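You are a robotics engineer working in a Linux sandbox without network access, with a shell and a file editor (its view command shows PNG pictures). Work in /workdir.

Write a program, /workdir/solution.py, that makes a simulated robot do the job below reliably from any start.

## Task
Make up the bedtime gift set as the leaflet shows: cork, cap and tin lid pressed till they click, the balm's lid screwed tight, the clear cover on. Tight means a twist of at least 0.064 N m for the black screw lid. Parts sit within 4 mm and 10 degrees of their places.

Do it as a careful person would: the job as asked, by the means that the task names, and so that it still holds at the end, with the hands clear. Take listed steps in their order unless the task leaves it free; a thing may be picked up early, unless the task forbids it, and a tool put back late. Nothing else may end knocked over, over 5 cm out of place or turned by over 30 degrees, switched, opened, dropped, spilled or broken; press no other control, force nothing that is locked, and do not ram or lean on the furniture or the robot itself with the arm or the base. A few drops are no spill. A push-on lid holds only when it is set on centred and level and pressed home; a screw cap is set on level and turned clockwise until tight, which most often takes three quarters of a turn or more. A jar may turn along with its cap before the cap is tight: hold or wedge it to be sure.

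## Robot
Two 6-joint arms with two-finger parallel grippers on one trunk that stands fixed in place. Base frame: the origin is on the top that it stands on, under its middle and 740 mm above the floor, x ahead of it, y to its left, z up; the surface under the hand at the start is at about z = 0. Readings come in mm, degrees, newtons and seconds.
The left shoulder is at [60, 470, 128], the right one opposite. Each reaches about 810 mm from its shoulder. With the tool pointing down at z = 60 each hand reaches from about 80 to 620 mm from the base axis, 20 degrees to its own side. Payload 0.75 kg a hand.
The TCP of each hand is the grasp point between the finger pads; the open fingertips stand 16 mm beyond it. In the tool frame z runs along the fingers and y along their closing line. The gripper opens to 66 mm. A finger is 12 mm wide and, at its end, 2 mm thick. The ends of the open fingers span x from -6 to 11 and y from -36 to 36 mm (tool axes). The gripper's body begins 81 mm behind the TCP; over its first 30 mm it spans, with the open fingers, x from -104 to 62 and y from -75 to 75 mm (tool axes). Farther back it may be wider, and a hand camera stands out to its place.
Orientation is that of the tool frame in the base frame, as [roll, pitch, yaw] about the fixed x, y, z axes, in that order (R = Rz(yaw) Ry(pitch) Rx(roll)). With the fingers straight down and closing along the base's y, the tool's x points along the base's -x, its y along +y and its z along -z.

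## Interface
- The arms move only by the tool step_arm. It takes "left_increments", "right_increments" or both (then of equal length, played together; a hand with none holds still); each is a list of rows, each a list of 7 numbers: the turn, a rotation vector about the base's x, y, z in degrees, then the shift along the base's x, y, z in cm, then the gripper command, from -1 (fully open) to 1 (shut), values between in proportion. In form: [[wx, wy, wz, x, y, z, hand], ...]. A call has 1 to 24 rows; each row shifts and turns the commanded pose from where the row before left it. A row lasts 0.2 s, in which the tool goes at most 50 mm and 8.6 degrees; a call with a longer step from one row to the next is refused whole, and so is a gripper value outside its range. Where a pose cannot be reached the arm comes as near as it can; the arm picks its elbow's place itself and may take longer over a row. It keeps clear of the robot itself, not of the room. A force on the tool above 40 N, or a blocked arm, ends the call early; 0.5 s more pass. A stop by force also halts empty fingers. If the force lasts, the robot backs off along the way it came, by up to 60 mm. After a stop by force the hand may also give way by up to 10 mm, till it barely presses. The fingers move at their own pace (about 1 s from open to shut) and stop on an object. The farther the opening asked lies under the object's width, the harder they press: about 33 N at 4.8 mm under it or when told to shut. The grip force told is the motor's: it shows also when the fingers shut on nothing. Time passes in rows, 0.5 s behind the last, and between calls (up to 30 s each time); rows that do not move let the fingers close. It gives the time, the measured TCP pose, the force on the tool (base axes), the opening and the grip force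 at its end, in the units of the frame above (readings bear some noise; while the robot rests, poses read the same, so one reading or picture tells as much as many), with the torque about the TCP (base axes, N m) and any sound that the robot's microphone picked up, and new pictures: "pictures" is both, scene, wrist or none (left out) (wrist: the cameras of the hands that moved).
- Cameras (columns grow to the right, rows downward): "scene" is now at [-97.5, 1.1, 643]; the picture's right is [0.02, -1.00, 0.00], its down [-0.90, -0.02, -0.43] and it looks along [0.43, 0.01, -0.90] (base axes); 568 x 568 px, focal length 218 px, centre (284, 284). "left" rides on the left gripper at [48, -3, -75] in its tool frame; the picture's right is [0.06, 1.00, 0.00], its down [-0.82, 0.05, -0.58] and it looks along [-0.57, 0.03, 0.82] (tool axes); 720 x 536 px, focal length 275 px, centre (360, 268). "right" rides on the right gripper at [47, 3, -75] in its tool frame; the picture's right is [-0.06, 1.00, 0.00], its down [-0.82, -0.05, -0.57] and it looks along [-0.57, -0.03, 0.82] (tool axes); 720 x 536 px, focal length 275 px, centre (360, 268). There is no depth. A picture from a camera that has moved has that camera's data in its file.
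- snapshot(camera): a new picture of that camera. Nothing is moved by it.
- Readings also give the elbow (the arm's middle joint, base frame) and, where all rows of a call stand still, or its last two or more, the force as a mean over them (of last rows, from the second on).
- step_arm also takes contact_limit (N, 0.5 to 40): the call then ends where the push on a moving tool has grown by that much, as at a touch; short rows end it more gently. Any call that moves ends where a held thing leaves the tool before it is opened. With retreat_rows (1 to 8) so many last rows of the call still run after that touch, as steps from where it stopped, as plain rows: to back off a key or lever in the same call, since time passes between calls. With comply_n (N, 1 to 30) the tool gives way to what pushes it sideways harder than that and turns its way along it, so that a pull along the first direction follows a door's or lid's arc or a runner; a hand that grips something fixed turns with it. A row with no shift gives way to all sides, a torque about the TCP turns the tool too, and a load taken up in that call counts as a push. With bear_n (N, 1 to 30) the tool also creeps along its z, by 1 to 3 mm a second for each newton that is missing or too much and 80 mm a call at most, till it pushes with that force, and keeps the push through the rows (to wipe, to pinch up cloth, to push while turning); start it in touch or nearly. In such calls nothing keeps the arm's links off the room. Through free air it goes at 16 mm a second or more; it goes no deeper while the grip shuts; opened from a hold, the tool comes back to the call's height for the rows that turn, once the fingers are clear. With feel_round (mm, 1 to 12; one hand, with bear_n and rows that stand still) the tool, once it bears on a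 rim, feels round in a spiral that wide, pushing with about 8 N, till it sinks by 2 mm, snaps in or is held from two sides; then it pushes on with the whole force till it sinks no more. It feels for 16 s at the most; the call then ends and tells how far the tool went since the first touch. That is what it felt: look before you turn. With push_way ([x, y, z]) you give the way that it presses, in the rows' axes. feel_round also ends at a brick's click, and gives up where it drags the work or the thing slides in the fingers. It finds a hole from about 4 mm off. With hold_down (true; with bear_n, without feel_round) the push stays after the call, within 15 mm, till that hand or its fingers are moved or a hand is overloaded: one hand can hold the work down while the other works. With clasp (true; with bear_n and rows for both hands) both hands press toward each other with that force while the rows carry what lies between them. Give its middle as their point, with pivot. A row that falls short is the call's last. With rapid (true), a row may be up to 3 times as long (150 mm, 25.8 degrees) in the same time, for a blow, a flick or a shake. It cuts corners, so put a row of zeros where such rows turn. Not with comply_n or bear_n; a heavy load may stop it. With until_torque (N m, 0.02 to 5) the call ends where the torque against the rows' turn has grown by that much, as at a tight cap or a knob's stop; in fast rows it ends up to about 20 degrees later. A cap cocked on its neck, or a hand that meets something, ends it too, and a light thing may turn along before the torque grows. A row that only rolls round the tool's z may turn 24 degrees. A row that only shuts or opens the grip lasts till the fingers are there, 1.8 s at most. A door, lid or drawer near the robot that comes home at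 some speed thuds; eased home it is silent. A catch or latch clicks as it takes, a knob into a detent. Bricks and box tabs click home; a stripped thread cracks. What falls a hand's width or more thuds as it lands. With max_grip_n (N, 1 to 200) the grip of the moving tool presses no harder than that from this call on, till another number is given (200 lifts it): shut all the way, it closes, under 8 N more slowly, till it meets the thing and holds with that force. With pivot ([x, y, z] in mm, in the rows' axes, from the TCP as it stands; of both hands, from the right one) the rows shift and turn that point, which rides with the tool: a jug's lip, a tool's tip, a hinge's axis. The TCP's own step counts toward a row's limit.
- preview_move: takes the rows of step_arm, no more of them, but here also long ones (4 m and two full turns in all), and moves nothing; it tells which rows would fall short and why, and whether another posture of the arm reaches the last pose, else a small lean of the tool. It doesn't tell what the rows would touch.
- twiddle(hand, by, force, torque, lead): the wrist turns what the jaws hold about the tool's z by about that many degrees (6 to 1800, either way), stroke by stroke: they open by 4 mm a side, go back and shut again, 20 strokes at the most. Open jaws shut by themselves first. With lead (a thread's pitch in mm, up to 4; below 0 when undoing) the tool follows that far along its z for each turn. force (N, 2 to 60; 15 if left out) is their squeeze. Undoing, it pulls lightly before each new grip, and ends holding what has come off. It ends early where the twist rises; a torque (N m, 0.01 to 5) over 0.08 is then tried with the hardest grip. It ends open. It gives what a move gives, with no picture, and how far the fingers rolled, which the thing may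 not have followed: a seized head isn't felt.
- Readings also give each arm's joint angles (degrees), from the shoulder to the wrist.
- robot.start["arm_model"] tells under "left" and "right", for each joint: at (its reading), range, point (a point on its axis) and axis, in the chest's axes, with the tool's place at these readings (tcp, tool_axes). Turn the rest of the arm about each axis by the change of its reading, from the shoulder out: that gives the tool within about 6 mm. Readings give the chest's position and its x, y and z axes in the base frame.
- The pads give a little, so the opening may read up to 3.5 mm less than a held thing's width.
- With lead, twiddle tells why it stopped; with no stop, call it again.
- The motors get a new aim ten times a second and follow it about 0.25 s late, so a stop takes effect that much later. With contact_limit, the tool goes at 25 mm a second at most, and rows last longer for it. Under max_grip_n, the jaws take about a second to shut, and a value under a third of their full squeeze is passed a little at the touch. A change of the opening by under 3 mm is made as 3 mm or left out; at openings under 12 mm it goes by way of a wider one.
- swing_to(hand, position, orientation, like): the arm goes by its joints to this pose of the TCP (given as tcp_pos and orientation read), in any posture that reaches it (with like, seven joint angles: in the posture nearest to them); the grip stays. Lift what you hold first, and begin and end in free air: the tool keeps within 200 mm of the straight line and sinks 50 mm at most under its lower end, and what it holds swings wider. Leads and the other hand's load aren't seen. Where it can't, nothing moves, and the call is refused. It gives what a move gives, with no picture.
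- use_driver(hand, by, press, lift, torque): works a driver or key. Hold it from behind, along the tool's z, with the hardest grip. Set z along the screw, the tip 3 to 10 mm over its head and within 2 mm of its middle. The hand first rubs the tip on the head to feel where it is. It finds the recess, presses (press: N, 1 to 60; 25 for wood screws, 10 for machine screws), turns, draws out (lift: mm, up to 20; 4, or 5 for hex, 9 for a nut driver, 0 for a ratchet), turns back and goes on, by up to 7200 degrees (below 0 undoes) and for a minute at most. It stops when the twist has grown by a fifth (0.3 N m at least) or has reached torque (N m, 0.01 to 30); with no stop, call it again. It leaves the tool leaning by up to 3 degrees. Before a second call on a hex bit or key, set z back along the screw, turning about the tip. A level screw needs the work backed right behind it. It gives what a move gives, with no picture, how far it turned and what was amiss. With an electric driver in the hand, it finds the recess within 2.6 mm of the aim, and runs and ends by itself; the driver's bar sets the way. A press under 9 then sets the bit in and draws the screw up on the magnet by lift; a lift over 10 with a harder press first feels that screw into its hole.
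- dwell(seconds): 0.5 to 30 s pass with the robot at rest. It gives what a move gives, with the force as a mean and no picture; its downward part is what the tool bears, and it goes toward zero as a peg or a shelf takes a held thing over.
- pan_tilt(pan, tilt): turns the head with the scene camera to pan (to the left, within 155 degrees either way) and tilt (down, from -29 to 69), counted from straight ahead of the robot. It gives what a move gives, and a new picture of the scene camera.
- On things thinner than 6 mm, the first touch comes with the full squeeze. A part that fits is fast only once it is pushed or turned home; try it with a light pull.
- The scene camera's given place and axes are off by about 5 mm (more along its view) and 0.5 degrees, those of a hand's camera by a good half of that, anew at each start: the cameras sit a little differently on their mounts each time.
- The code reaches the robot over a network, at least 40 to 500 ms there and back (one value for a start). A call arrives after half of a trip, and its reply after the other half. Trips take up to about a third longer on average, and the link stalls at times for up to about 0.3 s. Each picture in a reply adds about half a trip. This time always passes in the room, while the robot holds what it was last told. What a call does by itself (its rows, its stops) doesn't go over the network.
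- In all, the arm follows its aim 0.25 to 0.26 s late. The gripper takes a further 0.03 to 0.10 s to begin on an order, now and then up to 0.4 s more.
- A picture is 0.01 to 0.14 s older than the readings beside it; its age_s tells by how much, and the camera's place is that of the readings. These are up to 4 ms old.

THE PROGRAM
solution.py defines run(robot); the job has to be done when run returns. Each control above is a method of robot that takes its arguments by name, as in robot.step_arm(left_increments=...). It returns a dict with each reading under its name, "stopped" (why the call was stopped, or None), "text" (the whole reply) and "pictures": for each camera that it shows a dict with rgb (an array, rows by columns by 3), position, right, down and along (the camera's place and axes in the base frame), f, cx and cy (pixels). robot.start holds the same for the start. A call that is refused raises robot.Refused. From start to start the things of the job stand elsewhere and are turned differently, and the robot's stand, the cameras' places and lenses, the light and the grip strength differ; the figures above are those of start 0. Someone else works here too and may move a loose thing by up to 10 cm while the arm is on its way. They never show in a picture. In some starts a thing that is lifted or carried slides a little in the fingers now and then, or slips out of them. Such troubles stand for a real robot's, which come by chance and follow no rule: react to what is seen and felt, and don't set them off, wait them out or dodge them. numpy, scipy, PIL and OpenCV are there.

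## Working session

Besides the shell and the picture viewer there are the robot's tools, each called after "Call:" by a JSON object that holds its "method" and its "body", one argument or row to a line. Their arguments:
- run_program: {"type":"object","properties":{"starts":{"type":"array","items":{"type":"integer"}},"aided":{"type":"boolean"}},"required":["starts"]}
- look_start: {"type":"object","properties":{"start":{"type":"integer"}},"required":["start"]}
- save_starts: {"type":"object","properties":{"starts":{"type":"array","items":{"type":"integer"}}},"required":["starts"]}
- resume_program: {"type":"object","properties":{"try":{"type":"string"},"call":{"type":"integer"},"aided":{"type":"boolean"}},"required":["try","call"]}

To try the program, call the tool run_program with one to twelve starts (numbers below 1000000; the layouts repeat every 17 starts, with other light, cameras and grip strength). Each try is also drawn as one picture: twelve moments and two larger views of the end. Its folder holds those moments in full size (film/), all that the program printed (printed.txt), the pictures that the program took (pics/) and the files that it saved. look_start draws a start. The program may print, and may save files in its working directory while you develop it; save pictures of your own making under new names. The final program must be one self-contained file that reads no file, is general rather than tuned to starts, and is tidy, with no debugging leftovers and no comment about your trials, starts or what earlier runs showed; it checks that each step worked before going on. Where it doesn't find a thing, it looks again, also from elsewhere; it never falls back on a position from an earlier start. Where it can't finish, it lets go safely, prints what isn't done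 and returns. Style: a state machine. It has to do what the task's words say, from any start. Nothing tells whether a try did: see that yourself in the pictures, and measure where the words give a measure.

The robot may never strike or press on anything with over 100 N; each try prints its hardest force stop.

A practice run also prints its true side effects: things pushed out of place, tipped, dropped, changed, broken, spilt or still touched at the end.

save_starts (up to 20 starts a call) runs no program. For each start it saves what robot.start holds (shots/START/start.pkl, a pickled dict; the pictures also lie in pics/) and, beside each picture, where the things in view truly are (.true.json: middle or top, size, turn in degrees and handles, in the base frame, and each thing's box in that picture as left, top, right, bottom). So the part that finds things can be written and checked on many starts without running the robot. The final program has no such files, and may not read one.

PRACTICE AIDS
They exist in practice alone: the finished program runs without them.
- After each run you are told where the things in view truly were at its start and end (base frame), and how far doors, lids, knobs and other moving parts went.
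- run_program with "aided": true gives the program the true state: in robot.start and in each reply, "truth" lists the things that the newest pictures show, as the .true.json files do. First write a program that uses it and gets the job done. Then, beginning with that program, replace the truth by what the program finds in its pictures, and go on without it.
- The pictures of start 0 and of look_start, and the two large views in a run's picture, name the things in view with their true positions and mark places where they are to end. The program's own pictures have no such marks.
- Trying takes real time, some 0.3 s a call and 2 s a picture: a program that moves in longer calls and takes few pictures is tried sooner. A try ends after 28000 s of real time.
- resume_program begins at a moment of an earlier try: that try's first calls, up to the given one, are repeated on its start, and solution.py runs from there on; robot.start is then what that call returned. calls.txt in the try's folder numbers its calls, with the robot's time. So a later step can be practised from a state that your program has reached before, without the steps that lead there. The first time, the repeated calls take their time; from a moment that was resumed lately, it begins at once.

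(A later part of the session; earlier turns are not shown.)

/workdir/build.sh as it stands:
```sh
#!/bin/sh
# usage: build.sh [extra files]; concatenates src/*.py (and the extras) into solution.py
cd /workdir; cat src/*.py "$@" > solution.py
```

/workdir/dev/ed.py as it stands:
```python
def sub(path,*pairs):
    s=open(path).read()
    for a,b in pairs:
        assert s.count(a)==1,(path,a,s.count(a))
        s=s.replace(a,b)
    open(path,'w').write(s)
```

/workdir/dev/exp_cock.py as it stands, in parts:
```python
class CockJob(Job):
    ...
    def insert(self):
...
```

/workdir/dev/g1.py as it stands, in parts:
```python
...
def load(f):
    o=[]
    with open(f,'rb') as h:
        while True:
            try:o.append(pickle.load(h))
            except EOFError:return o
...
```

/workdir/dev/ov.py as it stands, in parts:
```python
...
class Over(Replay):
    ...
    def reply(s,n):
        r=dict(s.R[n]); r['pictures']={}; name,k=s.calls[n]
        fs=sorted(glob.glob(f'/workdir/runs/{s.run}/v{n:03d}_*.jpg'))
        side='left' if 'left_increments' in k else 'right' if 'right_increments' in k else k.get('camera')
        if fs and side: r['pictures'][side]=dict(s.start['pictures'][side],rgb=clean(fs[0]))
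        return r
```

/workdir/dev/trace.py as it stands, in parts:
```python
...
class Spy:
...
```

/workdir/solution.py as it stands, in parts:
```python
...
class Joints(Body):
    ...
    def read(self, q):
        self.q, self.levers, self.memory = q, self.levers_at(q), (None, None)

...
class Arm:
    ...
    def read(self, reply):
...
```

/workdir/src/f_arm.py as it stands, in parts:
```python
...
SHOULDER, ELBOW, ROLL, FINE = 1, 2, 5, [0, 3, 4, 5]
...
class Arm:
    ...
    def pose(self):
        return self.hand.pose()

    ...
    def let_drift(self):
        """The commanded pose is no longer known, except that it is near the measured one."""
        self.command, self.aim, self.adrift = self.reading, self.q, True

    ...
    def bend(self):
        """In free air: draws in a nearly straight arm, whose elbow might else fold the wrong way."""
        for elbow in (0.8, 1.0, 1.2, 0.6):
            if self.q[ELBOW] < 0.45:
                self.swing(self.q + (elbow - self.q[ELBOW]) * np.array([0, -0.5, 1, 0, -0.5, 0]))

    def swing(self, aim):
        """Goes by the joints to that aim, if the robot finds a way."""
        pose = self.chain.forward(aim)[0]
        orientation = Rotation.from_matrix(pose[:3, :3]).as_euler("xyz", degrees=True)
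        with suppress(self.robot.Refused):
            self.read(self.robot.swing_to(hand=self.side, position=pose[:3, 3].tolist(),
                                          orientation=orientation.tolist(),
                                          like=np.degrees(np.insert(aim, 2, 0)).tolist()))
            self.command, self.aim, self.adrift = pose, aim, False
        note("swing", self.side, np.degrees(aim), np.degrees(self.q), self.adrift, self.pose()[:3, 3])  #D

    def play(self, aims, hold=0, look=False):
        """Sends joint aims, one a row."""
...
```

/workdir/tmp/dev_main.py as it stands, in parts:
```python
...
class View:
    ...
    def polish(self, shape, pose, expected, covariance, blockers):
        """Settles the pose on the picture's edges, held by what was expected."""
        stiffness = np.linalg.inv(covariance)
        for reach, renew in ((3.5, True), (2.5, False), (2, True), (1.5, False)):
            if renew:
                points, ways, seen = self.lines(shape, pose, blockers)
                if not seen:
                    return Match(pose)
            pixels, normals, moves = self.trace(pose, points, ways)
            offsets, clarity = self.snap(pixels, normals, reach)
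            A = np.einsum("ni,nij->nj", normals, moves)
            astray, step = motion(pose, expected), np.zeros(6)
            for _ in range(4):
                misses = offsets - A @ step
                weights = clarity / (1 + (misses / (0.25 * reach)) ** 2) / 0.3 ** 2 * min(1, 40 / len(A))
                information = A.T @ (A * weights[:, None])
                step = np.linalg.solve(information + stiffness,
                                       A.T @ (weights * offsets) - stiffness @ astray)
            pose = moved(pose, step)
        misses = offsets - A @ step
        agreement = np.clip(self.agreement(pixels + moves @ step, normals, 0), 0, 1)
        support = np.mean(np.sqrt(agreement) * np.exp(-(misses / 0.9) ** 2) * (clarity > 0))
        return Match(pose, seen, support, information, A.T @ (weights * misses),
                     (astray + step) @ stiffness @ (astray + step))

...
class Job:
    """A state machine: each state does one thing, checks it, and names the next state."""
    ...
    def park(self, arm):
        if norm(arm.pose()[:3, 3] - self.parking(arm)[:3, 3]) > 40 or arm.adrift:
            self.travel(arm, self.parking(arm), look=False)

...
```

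```bash
cd /workdir && ls runs | tail -50; cat src/a_geom.py | sed -n 1,100p; grep -n "swing" runs/037_start136/log.txt | head; cat runs/037_start136/calls.txt | head -20
```

```text
025_start9
026_start120
026_start121
026_start122
026_start123
026_start124
026_start125
026_start126
026_start127
026_start128
026_start129
026_start130
026_start131
033_start500
033_start509
033_start511
033_start514
033_start515
033_start530
033_start536
033_start539
033_start542
033_start549
033_start551
033_start558
034_start132
034_start133
034_start134
034_start135
034_start136
034_start137
034_start138
034_start139
034_start140
034_start141
034_start142
034_start143
036_start136
037_start107
037_start129
037_start133
037_start136
037_start137
037_start140
037_start3
037_start523
037_start526
037_start70
037_start8
037_start9
from contextlib import suppress
from functools import lru_cache
from itertools import product

import cv2
import numpy as np
from scipy.spatial import ConvexHull
from scipy.spatial.transform import Rotation


# ---------------------------------------------------------------- geometry

def rot(w):
    """Rotation matrix of a rotation vector (radians)."""
    return cv2.Rodrigues(np.asarray(w, float))[0]


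def rotvec(R):
    return Rotation.from_matrix(R).as_rotvec()


def skew(v):
    return np.array([[0, -v[2], v[1]], [v[2], 0, -v[0]], [-v[1], v[0], 0]])


def frame(R=None, p=(0, 0, 0)):
    T = np.eye(4)
    if R is not None:
        T[:3, :3] = R
    T[:3, 3] = p
    return T


def inv(T):
    return frame(T[:3, :3].T, -T[:3, :3].T @ T[:3, 3])


def shift(x, y, z):
    return frame(None, (x, y, z))


def turn(axis, degrees):
    return frame(rot(np.eye(3)["xyz".index(axis)] * np.radians(degrees)))


def apply(T, points):
    return np.asarray(points, float) @ T[:3, :3].T + T[:3, 3]


def nudge(T, d):
    """T shifted by d[:3] and turned by d[3:] about its own origin, in the outer axes."""
    return frame(rot(d[3:]) @ T[:3, :3], T[:3, 3] + d[:3])


def gap(A, B):
    """The nudge that takes B to A."""
    return np.r_[A[:3, 3] - B[:3, 3], rotvec(A[:3, :3] @ B[:3, :3].T)]


def moved(T, d):
    """T shifted by d[:3] and turned by d[3:], in its own axes."""
    return T @ frame(rot(d[3:]), d[:3])


def motion(A, B):
    """The move that takes B to A."""
    return gap(inv(B) @ A, np.eye(4))


def adjoint(T):
    """Takes a small move in the axes of T to the same move in the outer axes."""
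    A = np.zeros((6, 6))
    A[:3, :3] = A[3:, 3:] = T[:3, :3]
    A[:3, 3:] = skew(T[:3, 3]) @ T[:3, :3]
    return A


def doubt(mm, degrees):
    """The covariance of a pose, from its spread along and about the three axes."""
    return np.diag(np.r_[np.ones(3) * mm, np.ones(3) * np.radians(degrees)] ** 2 + 1e-12)


def yaw_of(T):
    return np.degrees(np.arctan2(T[1, 0], T[0, 0]))


def upright(x, y, z, yaw=0.0):
    return shift(x, y, z) @ turn("z", yaw)


def wrap(degrees, period=360.0):
    return (degrees + period / 2) % period - period / 2


def norm(v):
    return float(np.linalg.norm(v))


DOWN = frame(np.diag([-1.0, 1.0, -1.0]))

13:  1    11 !! swing_to {'stopped': 'stopped (left hand): the force on the tool passed its limit at 40 N (the readings are from after the stop); the commanded pose is now the measured one', 'stopped (left hand)': 'the force on the tool passed its limit at 40 N (the readings are from after the stop); the commanded pose is now the measured one'}
14:  1    11 swing left [  64.33   33.12   45.84    0.    101.83   64.19] [  64.31   54.68    5.51    0.06  123.5    64.26] False [278.6  -12.02 208.15]
15:  2    13 !! swing_to {'stopped': 'stopped (left hand): the force on the tool passed its limit at 40 N (the readings are from after the stop); the commanded pose is now the measured one', 'stopped (left hand)': 'the force on the tool passed its limit at 40 N (the readings are from after the stop); the commanded pose is now the measured one'}
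16:  2    13 swing left [ 64.31  28.78  57.3    0.06  97.61  64.26] [ 64.35  55.51   5.18  -0.   125.86  64.17] False [275.71  -5.87 202.38]
17:  3    15 !! swing_to {'stopped': 'stopped (left hand): the force on the tool passed its limit at 40 N (the readings are from after the stop); the commanded pose is now the measured one', 'stopped (left hand)': 'the force on the tool passed its limit at 40 N (the readings are from after the stop); the commanded pose is now the measured one'}
18:  3    15 swing left [64.35 23.73 68.75 -0.   94.07 64.17] [  64.27   57.52    5.57    0.16  125.96   64.24] False [276.58  -7.15 182.49]
19:  4    16 swing left [  64.27   43.12   34.38    0.16  111.56   64.24] [ 64.28  57.87   5.64  -0.03 126.57  64.19] False [276.25  -5.26 179.29]
30:  7    19 swing left [ 64.28  37.77  45.84  -0.03 106.47  64.19] [ 64.24  41.58  43.82  -0.05 107.85  64.31] False [ 271.29   16.28  146.83]
31: 10    26 swing right [ 13.61 -16.29 100.61   2.57  95.89  -0.98] [ 13.54 -15.42 100.57   2.79  95.94  -1.02] False [ 326.59 -400.47  263.21]
1 10.8 s swing_to
2 12.7 s swing_to
3 14.7 s swing_to
4 16.2 s swing_to
5 16.5 s snapshot
6 17.0 s snapshot
7 19.4 s swing_to
8 23.0 s step_arm
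9 25.1 s step_arm
10 26.1 s swing_to
11 27.3 s pan_tilt
12 32.8 s step_arm
13 48.9 s step_arm
14 65.2 s step_arm
15 79.5 s step_arm
16 89.8 s step_arm
17 99.1 s step_arm
18 112.9 s step_arm
19 120.8 s step_arm
20 123.6 s step_arm
```

```bash
cd /workdir && cut -c1-260 runs/037_start136/log.txt | sed -n 1,36p; echo; cat runs/036_start136/printed.txt | cut -c1-250 | head -60; cat runs/036_start136/calls.txt; cat src/b_shapes.py | sed -n 1,5p; grep -n "class Chain" -A62 src/c_belief.py src/b_shapes.py | cut -d- -f3- | head -80
```

```text
  0     0 STATE survey None
  0     0    fit fingers ok s0.89 v1.00 u4  [-0.42 -0.58 -4.6   0.16  0.1   0.2 ]
  0     0    fit fingers ok s0.94 v1.00 u4  [ 3.42 -0.89 -2.6  -0.23 -0.13 -0.14]
  0     0    search box w0.66 s0.67 v1.00 [295.88 -79.77  -1.01]
  0     0    search packaging board w0.68 s0.69 v1.00 [ 342.69 -369.2    -3.37]
  0     0    search goods board w0.52 s0.53 v0.75 [349.21 -79.72   1.34]
  0     0    fit packaging board ok s0.98 v0.22 u2  [ -6.56  14.58 -18.07   2.21   0.19  -2.42]
  0     0    fit box ok s0.67 v0.93 u1  [ 9.51  0.72 -1.62 -0.42 -0.45 -1.3 ]
  0     0    fit goods board ok s0.47 v0.75 u7  [ 4.79  6.1  -1.31 -0.02  0.67 -1.06]
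  0     0    fit packaging board ok s0.74 v0.51 u19  [-56.75   5.16  -0.69   0.67   2.5    1.65]
  0     0    fit box ok s0.45 v0.43 u35  [ 37.68 -11.71  -3.07   0.14  -1.65   1.19]
  0     0    fit goods board BAD s0.45 v0.30 u6  [ 0.99  7.21  1.16  0.08 -0.25  1.15]
  1    11 !! swing_to {'stopped': 'stopped (left hand): the force on the tool passed its limit at 40 N (the readings are from after the stop); the commanded pose is now the measured one', 'stopped (left hand)': 'the force on the tool passed its limit at 40 N (
  1    11 swing left [  64.33   33.12   45.84    0.    101.83   64.19] [  64.31   54.68    5.51    0.06  123.5    64.26] False [278.6  -12.02 208.15]
  2    13 !! swing_to {'stopped': 'stopped (left hand): the force on the tool passed its limit at 40 N (the readings are from after the stop); the commanded pose is now the measured one', 'stopped (left hand)': 'the force on the tool passed its limit at 40 N (
  2    13 swing left [ 64.31  28.78  57.3    0.06  97.61  64.26] [ 64.35  55.51   5.18  -0.   125.86  64.17] False [275.71  -5.87 202.38]
  3    15 !! swing_to {'stopped': 'stopped (left hand): the force on the tool passed its limit at 40 N (the readings are from after the stop); the commanded pose is now the measured one', 'stopped (left hand)': 'the force on the tool passed its limit at 40 N (
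  3    15 swing left [64.35 23.73 68.75 -0.   94.07 64.17] [  64.27   57.52    5.57    0.16  125.96   64.24] False [276.58  -7.15 182.49]
  4    16 swing left [  64.27   43.12   34.38    0.16  111.56   64.24] [ 64.28  57.87   5.64  -0.03 126.57  64.19] False [276.25  -5.26 179.29]
  4    16 TROUBLE survey the left arm cannot reach where it has to go
  4    16 STATE recover None
  4    16 STATE survey None
  5    16    fit fingers ok s0.90 v1.00 u0  [ 0.03  0.02 -0.01  0.    0.04  0.04]
  5    16    fit fingers ok s0.94 v1.00 u0  [ 0.   -0.   -0.01 -0.04 -0.02 -0.02]
  6    16    fit box ok s0.70 v0.85 u9  [ 2.52  0.63  0.35 -0.01 -0.4  -0.15]
  6    16    fit goods board ok s0.55 v0.82 u6  [ 4.81 -5.84  0.25  0.05 -0.27  0.31]
  6    16    fit box ok s0.62 v0.41 u2 wide [ 3.54  0.56 -2.29  0.08  0.    0.48]
  6    16    fit packaging board ok s0.65 v0.51 u5  [-0.88 -0.51  4.19 -0.17  0.02  0.6 ]
  6    16    fit goods board ok s0.46 v0.30 u18  [ 3.22  9.27  2.15  0.16 -0.3   0.74]
  7    19 swing left [ 64.28  37.77  45.84  -0.03 106.47  64.19] [ 64.24  41.58  43.82  -0.05 107.85  64.31] False [ 271.29   16.28  146.83]
 10    26 swing right [ 13.61 -16.29 100.61   2.57  95.89  -0.98] [ 13.54 -15.42 100.57   2.79  95.94  -1.02] False [ 326.59 -400.47  263.21]
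 11    27    search leaflet w0.67 s0.67 v1.00 [575.07 -38.55  -1.37]
 12    33    fit fingers ok s0.92 v1.00 u1  [ 0.01  0.03  0.07 -0.02  0.02  0.01]
 12    33    fit packaging board ok s0.88 v0.15 u4  [-7.78 -1.29 -2.3  -0.2   0.11  0.18]
 12    33    fit box ok s0.61 v0.89 u5  [ 3.96 -1.84  4.07  0.16 -0.26  0.08]
 12    33    fit goods board BAD s0.36 v0.60 u7  [ 5.57 -1.24  0.1  -0.01 -0.04  0.67]

start [64.3, 51.8, 0.0, 8.5, 0.0, 120.6, 64.2] [289.8, -7.9, 215.7] None []
0 [64.2, 53.9, 0.0, 4.2, 0.1, 124.8, 64.2] [286.9, -0.2, 216.0] stopped in row 1 (left hand): the force on the tool passed its limit at 40 N (the readings are from after the stop); the commanded pose is now the measured one []
1 [64.2, 53.8, 0.0, 4.3, 0.2, 125.3, 64.2] [286.0, 1.4, 216.0] stopped in row 2 (left hand): the force on the tool passed its limit at 40 N (the readings are from after the stop); the commanded pose is now the measured one ['left hand out of reach, a
2 [64.2, 53.9, 0.0, 4.3, 0.2, 125.3, 64.2] [286.0, 1.5, 215.8] None ['left hand out of reach, approached as far as the arm can']
3 [64.2, 53.9, 0.0, 4.3, 0.2, 125.4, 64.2] [286.0, 1.6, 215.7] None ['left hand out of reach, approached as far as the arm can']
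swing [57.1, 11.4, 0.0, 76.8, 0.1, 94.1, 57.1] [281.9, 126.0, 220.6] None []
1 1.3 s step_arm
2 2.4 s step_arm
3 3.3 s step_arm
4 4.2 s step_arm
5 6.6 s swing_to

# ---------------------------------------------------------------- shapes

class Solid:
    """A convex body. Its outline counts as a line only if it is given a colour."""
src/c_belief.py:8:class Chain:
    """The kinematics of one arm."""

    def __init__(self, start, side):
        model = start["arm_model"][side]
        chest = frame(np.array(start["chest axes"]).T, start["chest position"])
        axes = np.array(model["axis"])[JOINTS] @ chest[:3, :3].T
        self.axes = axes / np.linalg.norm(axes, axis=1)[:, None]
        self.points = apply(chest, np.array(model["point"])[JOINTS])
        self.at = np.radians(model["at"])[JOINTS]
        self.limits = np.radians(model["range"])[JOINTS]
        self.tool = chest @ frame(rot(rotvec(np.array(model["tool_axes"]).T)), model["tcp"])
        self.shoulder, elbow, wrist = self.points[[1, 2, 4]]
        self.wrist = apply(inv(self.tool), wrist)
        self.clockwise = np.sign(self.axes[-1] @ self.tool[:3, 2])
        self.span = norm(elbow - self.shoulder) + norm(wrist - elbow)

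    def forward(self, q):
        """The tool's pose, and its gap per radian of each joint."""
        T, axes, points = np.eye(4), [], []
        for axis, point, angle in zip(self.axes, self.points, q - self.at):
            axes.append(T[:3, :3] @ axis)
            points.append(apply(T, point))
            R = rot(axis * angle)
            T = T @ frame(R, point - R @ point)
        T = T @ self.tool
        axes = np.array(axes)
        return T, np.vstack([np.cross(axes, T[:3, 3] - np.array(points)).T, axes.T])

    def inverse(self, goal, q):
        """The joint angles near q that reach the goal, or None."""
        for _ in range(30):
            T, J = self.forward(q)
            step = np.linalg.lstsq(J, gap(goal, T), rcond=1e-7)[0]
            size = np.abs(step).max()
            q = q + step * min(1.0, 0.4 / max(size, 1e-9))
            if size < 2e-4:
                return q
        return None

    def stretch(self, goal):
        """How far the arm has to be stretched for the goal; 1 is straight."""
        return norm(apply(goal, self.wrist) - self.shoulder) / self.span


class Body:
    """Something whose pose on its parent (or in the base frame) is to be estimated."""

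    def __init__(self, parent=None, value=None):
        self.parent, self.value = parent, value
        self.slot = None

    def pose(self):
        return self.parent.pose() @ self.value if self.parent else self.value

    def twists(self):
        return adjoint(self.pose())

    def corrected(self, value, error):
        return moved(value, error)


class Joints(Body):
```

```bash
cd /workdir && python3 - <<'E'
import pickle,glob,numpy as np
rows=[]
for f in glob.glob('shots/*/start.pkl'):
    s=pickle.load(open(f,'rb'))
    n=int(f.split('/')[1])
    rows.append((s['left_joint angles'][3],n,s['left_joint angles'],s['left_tcp_pos'],s['right_joint angles'][3]))
rows.sort()
print(len(rows))
for r in rows[:14]: print(r)
print(min(r[4] for r in rows))
E
cat dev/c136.py | head -40; ls runs/036_start136
```

```text
115
(8.5, 136, [64.3, 51.8, 0.0, 8.5, 0.0, 120.6, 64.2], [289.8, -7.9, 215.7], 92.2)
(12.1, 129, [56.4, 50.0, 0.0, 12.1, 0.0, 118.8, 56.3], [353.1, 28.5, 215.3], 81.6)
(12.2, 3, [64.3, 50.0, 0.0, 12.2, 0.1, 118.7, 64.3], [289.5, -8.1, 215.6], 84.6)
(13.0, 526, [56.4, 49.8, 0.0, 13.0, 0.0, 118.6, 56.3], [353.3, 29.2, 213.9], 86.9)
(13.2, 70, [64.3, 49.4, 0.0, 13.2, 0.0, 118.2, 64.2], [290.1, -7.6, 216.2], 80.8)
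(13.7, 523, [56.5, 49.2, 0.0, 13.7, 0.1, 117.9, 56.4], [352.8, 27.9, 215.9], 82.0)
(14.4, 8, [56.4, 48.8, 0.0, 14.4, 0.0, 117.7, 56.3], [353.3, 29.1, 216.6], 86.8)
(15.2, 9, [64.2, 48.2, 0.0, 15.2, 0.0, 117.3, 64.2], [290.0, -6.9, 217.7], 90.9)
(15.5, 501, [64.3, 48.3, 0.0, 15.5, 0.0, 117.1, 64.1], [289.8, -7.1, 216.4], 80.7)
(16.6, 512, [56.3, 47.6, 0.0, 16.6, 0.0, 116.6, 56.2], [353.6, 30.2, 216.6], 74.8)
(16.7, 543, [56.3, 47.6, 0.0, 16.7, 0.0, 116.6, 56.2], [353.6, 29.9, 216.7], 102.3)
(16.8, 52, [56.4, 47.7, 0.0, 16.8, 0.1, 116.4, 56.3], [353.1, 29.0, 215.0], 80.9)
(16.8, 542, [64.2, 47.6, 0.0, 16.8, 0.0, 116.5, 64.1], [290.1, -6.6, 216.4], 88.8)
(16.9, 120, [56.4, 47.7, 0.0, 16.9, 0.1, 116.4, 56.3], [353.0, 29.1, 215.1], 82.0)
70.0
exec(open('/workdir/dev/rp.py').read())
rb=Rb(136); job=Job(rb); w=job.world
for arm in w.arms.values(): w.fit(arm.view(),arm.fingers,least=.7)
job.glance(rb.start,'box',*BOARDS)
for arm in w.arms.values(): w.scan(arm.view(),seek=False)
arm=w.arms['left']; print(arm.chain.stretch(arm.pose()),np.degrees(arm.q),arm.pose()[:3,3], arm.chain.span)
goal=job.parking(arm); print(arm.solve(goal))
q=arm.q
for p in route(w,arm,goal):
    q1=arm.solve(p,q,margin=1.); r=arm.chain.inverse(p,q); print(p[:3,3],'%.4f'%arm.chain.stretch(p),None if q1 is None else np.degrees(q1), None if r is None else np.degrees(r))
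    if q1 is not None: q=q1
calls.txt
film
film.png
pics
printed.txt
solution.py
```

```bash
cd /workdir && python3 - <<'E'
import sys; sys.path.insert(0,'dev')
from ed import sub
sub('src/f_arm.py',
('''        for elbow in (0.8, 1.0, 1.2, 0.6):
            if self.q[ELBOW] < 0.45:
                self.swing(self.q + (elbow - self.q[ELBOW]) * np.array([0, -0.5, 1, 0, -0.5, 0]))
''','''        for _ in range(4):
            if self.q[ELBOW] < np.radians(25):
                self.swing(np.r_[self.q[0], np.radians([5, 82, 0, 93]), self.q[ROLL]])
'''),
('''            self.command, self.aim, self.adrift = pose, aim, False
''','''            self.command, self.aim, self.adrift = pose, aim, False
            if self.reply["stopped"]:
                self.let_drift()
'''))
E
cat dev/main.py; cat dev/trace.py | sed -n 1,200p | grep -n "def \|class " ; cat > dev/exp_bend.py <<'E'


def run(robot):
    robot = Spy(robot)
    job = Job(robot)
    for arm in job.world.arms.values():
        print(arm.side, np.degrees(arm.q).round(1), arm.pose()[:3, 3].round())
    arm = job.world.arms["left"]
    for _ in range(4):
        if arm.q[ELBOW] < np.radians(25):
            arm.swing(np.r_[arm.q[0], np.radians([5, 82, 0, 93]), arm.q[ROLL]])
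            print("swung", np.degrees(arm.q).round(1), arm.pose()[:3, 3].round(), arm.adrift, (arm.reply["stopped"] or "")[:40])
    job.park(arm)
    print("parked", np.degrees(arm.q).round(1), arm.pose()[:3, 3].round(), arm.adrift)
E
cat dev/fake.py | head -60
```

```text
def run(robot):
    Job(Spy(robot)).run()
10:def note(*a):
16:def tilt_of(T):
20:def deg6(d):
24:def trace_state(job, state):
34:def trace_fit(world, view, part, m, extra, good, least):
42:def trace_search(world, view, part, m):
47:def trace_draw(world, view, part, pose, good):
58:class Spy:
59:    def __init__(s, robot):
62:    def see(s, r):
67:    def __getattr__(s, name):
69:        def g(*a, **k):
79:    def told(s, name):
83:    def pose(s, name):
88:def checkpoint(job, tag=''):
93:    class P(pickle.Pickler):
94:        def reducer_override(self, o):
96:        def persistent_id(self, o):
109:def restore(data, robot):
111:    class U(pickle.Unpickler):
112:        def persistent_load(self, p):
"""kinematic dry run of solution.py: vision stubbed, truth from the saved start"""
import sys,pickle,json,glob,os,numpy as np
G={}; exec(compile(open('/workdir/solution.py').read(),'solution.py','exec'),G)
globals().update({k:v for k,v in G.items() if not k.startswith('__')})
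class Fake:
    class Refused(Exception): pass
    def __init__(s,n):
        s.start=pickle.load(open(f'/workdir/shots/{n}/start.pkl','rb'))
        s.start['truth']=list({t['name']:t for f in glob.glob(f'/workdir/shots/{n}/pics/000_*.true.json') for t in json.load(open(f))['things']}.values())
        names=[t['name'] for t in s.start['truth']]
        for nm,c,top in (('gift goods board',[325,-360,6],12),('gift packaging board',[320,300,6],12),('gift set leaflet',[590,-30,133],265)):
            if nm not in names: s.start['truth'].append(dict(name=nm,centre=c,yaw=-90,tilt=0,foot_top_z=[0,top]))
        s.r=dict(s.start); s.ch={a:Chain(s.start,a) for a in('left','right')}; s.q={a:s.ch[a].at.copy() for a in s.ch}; s.T={a:s.ch[a].forward(s.q[a])[0] for a in s.ch}; s.t=0
    def step_arm(s,**k):
        for a in s.ch:
            rows=k.get(a+'_increments')
            if not rows: continue
            assert 1<=len(rows)<=24
            for r in rows:
                assert norm(r[:3])<=8.6 and norm(r[3:6])<=5 and -1<=r[6]<=1
                s.T[a]=nudge(s.T[a],np.r_[np.array(r[3:6])*10,np.radians(r[:3])]); q=s.ch[a].inverse(s.T[a],s.q[a]); s.q[a]=s.q[a] if q is None else q
            s.t+=.2*len(rows)+.9; T=s.ch[a].forward(s.q[a])[0]
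            s.r[a+'_tcp_pos']=T[:3,3].tolist(); s.r[a+'_orientation']=Rotation.from_matrix(T[:3,:3]).as_euler('xyz',degrees=True).tolist()
            s.r[a+'_joint angles']=np.insert(np.degrees(s.q[a]),2,0).tolist(); s.r[a+'_grip_width']=(1-r[6])*33; s.r[a+'_gripper_force']=20
            s.roll=getattr(s,'roll',0)+(-sum(x[2] for x in rows) if len(rows)<=3 and r[6]==1 and norm(rows[0][3:6])<.01 else 0); s.r[a+'_wrist_torque']=[0,0,.3 if s.roll>350 else .05]
            s.r['heard']='snap' if r[6]==1 and len(rows)==4 else None
        s.r['time_s']=s.t; s.r.pop('arm_model',0); return dict(s.r)
    def twiddle(s,**k): return dict(s.r,text='tight')
    def swing_to(s,**k):
        a=k['hand']; s.q[a]=np.radians(k['like'])[JOINTS]; s.T[a]=T=s.ch[a].forward(s.q[a])[0]
        s.r[a+'_tcp_pos']=k['position']; s.r[a+'_orientation']=k['orientation']; s.r[a+'_joint angles']=k['like']
        return dict(s.r)
    def pan_tilt(s,**k): return dict(s.r)
G['PLAY'][:]=1e-9; G['SAG'][:]=0
G['World'].fit=lambda *a,**k:True
G['World'].scan=lambda s,*a,**k:s.present()
G['Arm'].view=lambda s:type('V',(),{'balance':lambda s:0})(); G['World'].fit_squash=G['World'].suppose_cocked=lambda *a:None; G['Shape'].squashed=lambda s,*a:s
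G['Job'].gripping=lambda s:True
def glance(j,*a):
    for n,p in j.world.parts.items():
        T=j.robot.pose(n)
        if p.value is None and T is not None: j.world.belief.put(p,None,T,doubt(1,1)); p.trust=1
G['Job'].glance=glance
G['checkpoint']=lambda *a:None
os.makedirs('/tmp/fake',exist_ok=True); os.chdir('/tmp/fake')
for n in map(int,sys.argv[1:]):
    open('log.txt','w'); f=Fake(n); t=time.process_time(); G['DEV']['calls']=0
    G['run'](f); print(n,'sim',round(f.t),'cpu',round(time.process_time()-t),'calls',G['DEV']['calls'],flush=True)
```

```bash
cd /workdir && ./build.sh dev/trace.py dev/exp_bend.py && python3 -c "import ast;ast.parse(open('solution.py').read())"
```

```text
(no output)
```

Call:
{"method": "run_program", "body": {
  "starts": [136,129,3,526],
  "aided": true
}}

```text
start 136: the program ran to its end; ended at 7 s after 3 calls; force stops 1, the hardest at 40 N; side effects: none; picture: runs/038_start136/film.png
truly, at the start (base frame, mm): purple gift box base middle [304.0, -73.0, 17.0], turned -82.0 degrees; pink foam insert middle [242.0, 387.0, 22.0], turned -108.0 degrees; bath salts jar middle [410.0, -458.0, 44.0], turned -99.0 degrees; pillow mist bottle middle [424.0, -374.0, 57.0], turned -99.0 degrees; travel candle tin middle [432.0, -294.0, 36.0], turned -99.0 degrees; purple roll-on oil middle [276.0, -441.0, 47.0], turned -99.0 degrees; green roll-on oil middle [369.0, -274.0, 47.0], turned -99.0 degrees; square balm jar middle [350.0, -402.0, 35.0], turned -91.0 degrees; teal tea caddy middle [359.0, -336.0, 42.0], turned -105.0 degrees; clear gift cover middle [401.0, 334.0, 73.0], turned -108.0 degrees; cork stopper middle [212.0, -425.0, 22.0], turned 81.0 degrees; white spray cap middle [231.0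, -312.0, 25.0], turned 81.0 degrees; copper tin lid middle [304.0, -268.0, 18.0], turned 81.0 degrees; black screw lid middle [283.0, -366.0, 19.0], turned 81.0 degrees; gift goods board middle [325.0, -358.0, 6.0], turned -99.0 degrees; gift set leaflet middle [604.0, -33.0, 133.0], turned -90.0 degrees
truly, at the end (base frame, mm): purple gift box base middle [304.0, -73.0, 17.0], turned -82.0 degrees; pink foam insert middle [242.0, 387.0, 22.0], turned -108.0 degrees; bath salts jar middle [410.0, -458.0, 44.0], turned -99.0 degrees; pillow mist bottle middle [424.0, -374.0, 57.0], turned -99.0 degrees; travel candle tin middle [432.0, -294.0, 36.0], turned -99.0 degrees; purple roll-on oil middle [276.0, -441.0, 47.0], turned -99.0 degrees; green roll-on oil middle [369.0, -274.0, 47.0], turned -99.0 degrees; square balm jar middle [350.0, -402.0, 35.0], turned -91.0 degrees; teal tea caddy middle [359.0, -336.0, 42.0], turned -105.0 degrees; clear gift cover middle [401.0, 334.0, 73.0], turned -108.0 degrees; cork stopper middle [212.0, -425.0, 22.0], turned 81.0 degrees; white spray cap middle [231.0, -312.0, 25.0], turned 81.0 degrees; copper tin lid middle [304.0, -268.0, 18.0], turned 81.0 degrees; black screw lid middle [283.0, -366.0, 19.0], turned 81.0 degrees; gift goods board middle [325.0, -358.0, 6.0], turned -99.0 degrees; gift packaging board middle [325.0, 360.0, 6.0], turned -108.0 degrees
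left [  64.3   52.1    7.8    0.   120.8   64.2] [290.  -8. 216.]
right [30.6 -0.4 92.2  0.  88.9 30.6] [ 366. -289.  220.]
swung [  64.3   52.1    4.3    0.2  126.1   64.3] [ 283.    6.  232.] True stopped (left hand): the force on the to
swung [ 64.2   7.3  81.6   0.1  93.4  64.4] [ 229.  120.  225.] False 
parked [ 14.4 -14.7  99.5  -0.3  95.5   0.1] [ 331.  401.  261.] False

start 129: the program ran to its end; ended at 5 s after 2 calls; force stops 0; side effects: none; picture: runs/038_start129/film.png
truly, at the start (base frame, mm): purple gift box base middle [246.0, 2.0, 17.0], turned -106.0 degrees; pink foam insert middle [240.0, 362.0, 22.0], turned -97.0 degrees; bath salts jar middle [428.0, -441.0, 44.0], turned -94.0 degrees; pillow mist bottle middle [434.0, -356.0, 57.0], turned -94.0 degrees; travel candle tin middle [434.0, -276.0, 36.0], turned -94.0 degrees; purple roll-on oil middle [293.0, -437.0, 47.0], turned -94.0 degrees; green roll-on oil middle [370.0, -262.0, 47.0], turned -94.0 degrees; square balm jar middle [363.0, -392.0, 35.0], turned -86.0 degrees; teal tea caddy middle [366.0, -325.0, 42.0], turned -99.0 degrees; clear gift cover middle [407.0, 343.0, 73.0], turned -97.0 degrees; cork stopper middle [229.0, -428.0, 22.0], turned 86.0 degrees; white spray cap middle [236.0, -313.0, 25.0], turned 86.0 degrees; copper tin lid middle [305.0, -263.0, 18.0], turned 86.0 degrees; black screw lid middle [293.0, -362.0, 19.0], turned 86.0 degrees; gift goods board middle [334.0, -350.0, 6.0], turned -94.0 degrees; gift set leaflet middle [600.0, -30.0, 133.0], turned -90.0 degrees
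truly, at the end (base frame, mm): purple gift box base middle [246.0, 2.0, 17.0], turned -106.0 degrees; pink foam insert middle [240.0, 362.0, 22.0], turned -97.0 degrees; bath salts jar middle [428.0, -441.0, 44.0], turned -94.0 degrees; pillow mist bottle middle [434.0, -356.0, 57.0], turned -94.0 degrees; travel candle tin middle [434.0, -276.0, 36.0], turned -94.0 degrees; purple roll-on oil middle [293.0, -437.0, 47.0], turned -94.0 degrees; green roll-on oil middle [370.0, -262.0, 47.0], turned -94.0 degrees; square balm jar middle [363.0, -392.0, 35.0], turned -86.0 degrees; teal tea caddy middle [366.0, -325.0, 42.0], turned -99.0 degrees; clear gift cover middle [407.0, 343.0, 73.0], turned -97.0 degrees; cork stopper middle [229.0, -428.0, 22.0], turned 86.0 degrees; white spray cap middle [236.0, -313.0, 25.0], turned 86.0 degrees; copper tin lid middle [305.0, -263.0, 18.0], turned 86.0 degrees; black screw lid middle [293.0, -362.0, 19.0], turned 86.0 degrees; gift goods board middle [334.0, -350.0, 6.0], turned -94.0 degrees; gift packaging board middle [327.0, 352.0, 6.0], turned -97.0 degrees
left [  56.4   50.    12.2    0.1  118.8   56.3] [ 353.   29.  215.]
right [28.3  4.2 81.6 -0.  94.6 28.3] [ 394. -290.  245.]
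swung [ 56.4   7.1  81.8   0.   93.3  56.2] [ 275.  147.  224.] False 
parked [ 14.7 -15.3  99.9  -0.5  95.2   0.4] [ 329.  401.  261.] False

start 3: the program ran to its end; ended at 5 s after 2 calls; force stops 0; side effects: none; picture: runs/038_start3/film.png
truly, at the start (base frame, mm): purple gift box base middle [294.0, -63.0, 17.0], turned -69.0 degrees; pink foam insert middle [201.0, 244.0, 22.0], turned -87.0 degrees; bath salts jar middle [429.0, -433.0, 44.0], turned -87.0 degrees; pillow mist bottle middle [425.0, -348.0, 57.0], turned -87.0 degrees; travel candle tin middle [417.0, -269.0, 36.0], turned -87.0 degrees; purple roll-on oil middle [294.0, -444.0, 47.0], turned -87.0 degrees; green roll-on oil middle [351.0, -262.0, 47.0], turned -87.0 degrees; square balm jar middle [359.0, -391.0, 35.0], turned -79.0 degrees; teal tea caddy middle [354.0, -325.0, 42.0], turned -93.0 degrees; clear gift cover middle [369.0, 254.0, 73.0], turned -87.0 degrees; cork stopper middle [229.0, -442.0, 22.0], turned 93.0 degrees; white spray cap middle [224.0, -327.0, 25.0], turned 93.0 degrees; copper tin lid middle [286.0, -270.0, 18.0], turned 93.0 degrees; black screw lid middle [286.0, -370.0, 19.0], turned 93.0 degrees; gift goods board middle [325.0, -353.0, 6.0], turned -87.0 degrees; gift packaging board middle [289.0, 249.0, 6.0], turned -87.0 degrees
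truly, at the end (base frame, mm): purple gift box base middle [294.0, -63.0, 17.0], turned -69.0 degrees; pink foam insert middle [201.0, 244.0, 22.0], turned -87.0 degrees; bath salts jar middle [429.0, -433.0, 44.0], turned -87.0 degrees; pillow mist bottle middle [425.0, -348.0, 57.0], turned -87.0 degrees; travel candle tin middle [417.0, -269.0, 36.0], turned -87.0 degrees; purple roll-on oil middle [294.0, -444.0, 47.0], turned -87.0 degrees; green roll-on oil middle [351.0, -262.0, 47.0], turned -87.0 degrees; square balm jar middle [359.0, -391.0, 35.0], turned -79.0 degrees; teal tea caddy middle [354.0, -325.0, 42.0], turned -93.0 degrees; clear gift cover middle [369.0, 254.0, 73.0], turned -87.0 degrees; cork stopper middle [229.0, -442.0, 22.0], turned 93.0 degrees; white spray cap middle [224.0, -327.0, 25.0], turned 93.0 degrees; copper tin lid middle [286.0, -270.0, 18.0], turned 93.0 degrees; black screw lid middle [286.0, -370.0, 19.0], turned 93.0 degrees; gift goods board middle [325.0, -353.0, 6.0], turned -87.0 degrees; gift packaging board middle [289.0, 249.0, 6.0], turned -87.0 degrees
left [  64.3   49.8   12.5    0.1  118.5   64.3] [289.  -8. 216.]
right [ 17.8  -4.2  84.6  -0.2 100.3  17.5] [ 376. -369.  282.]
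swung [ 64.4   7.   82.    0.2  93.   64.2] [ 228.  120.  224.] False 
parked [ 14.5 -14.9  99.8  -0.3  95.4  -0.1] [ 330.  402.  260.] False

start 526: the program ran to its end; ended at 5 s after 2 calls; force stops 0; side effects: none; picture: runs/038_start526/film.png
truly, at the start (base frame, mm): purple gift box base middle [316.0, -60.0, 17.0], turned -67.0 degrees; pink foam insert middle [232.0, 265.0, 22.0], turned -89.0 degrees; bath salts jar middle [432.0, -476.0, 44.0], turned -94.0 degrees; pillow mist bottle middle [438.0, -391.0, 57.0], turned -94.0 degrees; travel candle tin middle [438.0, -311.0, 36.0], turned -94.0 degrees; purple roll-on oil middle [297.0, -472.0, 47.0], turned -94.0 degrees; green roll-on oil middle [374.0, -297.0, 47.0], turned -94.0 degrees; square balm jar middle [367.0, -426.0, 35.0], turned -86.0 degrees; teal tea caddy middle [370.0, -359.0, 42.0], turned -99.0 degrees; clear gift cover middle [400.0, 268.0, 73.0], turned -89.0 degrees; cork stopper middle [233.0, -462.0, 22.0], turned 86.0 degrees; white spray cap middle [240.0, -347.0, 25.0], turned 86.0 degrees; copper tin lid middle [309.0, -297.0, 18.0], turned 86.0 degrees; black screw lid middle [297.0, -396.0, 19.0], turned 86.0 degrees; gift set leaflet middle [600.0, -30.0, 133.0], turned -90.0 degrees; gift packaging board middle [320.0, 266.0, 6.0], turned -89.0 degrees
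truly, at the end (base frame, mm): purple gift box base middle [316.0, -60.0, 17.0], turned -67.0 degrees; pink foam insert middle [232.0, 265.0, 22.0], turned -89.0 degrees; bath salts jar middle [432.0, -476.0, 44.0], turned -94.0 degrees; pillow mist bottle middle [438.0, -391.0, 57.0], turned -94.0 degrees; travel candle tin middle [438.0, -311.0, 36.0], turned -94.0 degrees; purple roll-on oil middle [297.0, -472.0, 47.0], turned -94.0 degrees; green roll-on oil middle [374.0, -297.0, 47.0], turned -94.0 degrees; square balm jar middle [367.0, -426.0, 35.0], turned -86.0 degrees; teal tea caddy middle [370.0, -359.0, 42.0], turned -99.0 degrees; clear gift cover middle [400.0, 268.0, 73.0], turned -89.0 degrees; cork stopper middle [233.0, -462.0, 22.0], turned 86.0 degrees; white spray cap middle [240.0, -347.0, 25.0], turned 86.0 degrees; copper tin lid middle [309.0, -297.0, 18.0], turned 86.0 degrees; black screw lid middle [297.0, -396.0, 19.0], turned 86.0 degrees; gift packaging board middle [320.0, 266.0, 6.0], turned -89.0 degrees; gift goods board middle [338.0, -384.0, 6.0], turned -94.0 degrees
left [  56.4   49.8   13.     0.   118.6   56.3] [ 353.   29.  214.]
right [ 36.5 -10.   86.8   0.  103.7  36.4] [ 299. -294.  302.]
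swung [56.5  7.2 81.8 -0.1 93.2 56.6] [ 275.  146.  223.] False 
parked [ 14.5 -14.6  99.6   0.1  95.1   0.1] [ 331.  399.  260.] False
```

```bash
cd /workdir && sed -i 's/        for _ in range(4):\n            if self.q\[ELBOW\]/X/' src/f_arm.py && python3 - <<'E'
import sys; sys.path.insert(0,'dev')
from ed import sub
sub('src/f_arm.py',('''        for _ in range(4):
            if self.q[ELBOW] <''','''        for _ in range(6):
            if self.q[ELBOW] <'''))
E
./build.sh dev/trace.py dev/main.py && nproc && (for n in 136 129 3 526 70 8 0 1; do python3 dev/fake.py $n 2>&1 | tail -2 & done; wait); cat dev/final.py
```

```text
2
The gift set is made up.
1 sim 637 cpu 11 calls 291
The gift set is made up.
526 sim 628 cpu 13 calls 292
The gift set is made up.
129 sim 633 cpu 13 calls 292
The gift set is made up.
70 sim 622 cpu 13 calls 292
The gift set is made up.
0 sim 629 cpu 13 calls 293
The gift set is made up.
3 sim 625 cpu 14 calls 293
The gift set is made up.
136 sim 628 cpu 13 calls 293
The gift set is made up.
8 sim 629 cpu 14 calls 292
"""builds the tidy solution.py"""
import glob
HEAD = '''"""Makes up the bedtime gift set.

Every thing is known by its shape. The shapes' outlines are matched to the edges in the cameras'
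pictures, and one Kalman filter estimates the things' poses along with the errors of the arms and of
the cameras. The state machine Job takes the leaflet's steps in their order:

    survey -> choose -> approach -> grasp -> carry -> insert -> release -> inspect -> choose ... finish

A push-on lid goes from inspect to press. The screw lid goes from insert to screw, and by way of
regrip back to screw till it is tight. A part that has fallen over, or is in the way of one that has,
goes from grasp to set_aside. A state that fails its check leads to recover.

Lengths are in mm. Poses are 4 x 4 matrices; a small move is a shift and a rotation vector.
"""
'''
TAIL = '''

def run(robot):
    Job(robot).run()
'''
body = ''.join(l for f in sorted(glob.glob('/workdir/src/*.py')) for l in open(f) if not l.rstrip().endswith('#D'))
open('/workdir/solution.py', 'w').write(HEAD + body + TAIL)
```

```bash
cd /workdir && python3 dev/final.py && cp solution.py tmp/final_039.py && rm -rf tmp/src_039 && cp -r src tmp/src_039 && wc -l solution.py && awk 'length>120' solution.py | wc -l && grep -n "note(\|trace_\|#D\|truth\|told(" solution.py; python3 - <<'E'
import ast,re,collections
src=open('/workdir/solution.py').read()
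t=ast.parse(src)
defs=[n.name for n in ast.walk(t) if isinstance(n,(ast.FunctionDef,ast.ClassDef))]
for n in t.body:
    if isinstance(n,ast.Assign):
        for x in ast.walk(n.targets[0]):
            if isinstance(x,ast.Name): defs.append(x.id)
for d in defs:
    if len(re.findall(r'\b'+d+r'\b',src))<2: print('unused',d)
E
python3 -m pyflakes solution.py 2>&1 | head
```

```text
2120 solution.py
0
python3.13: No module named pyflakes
```

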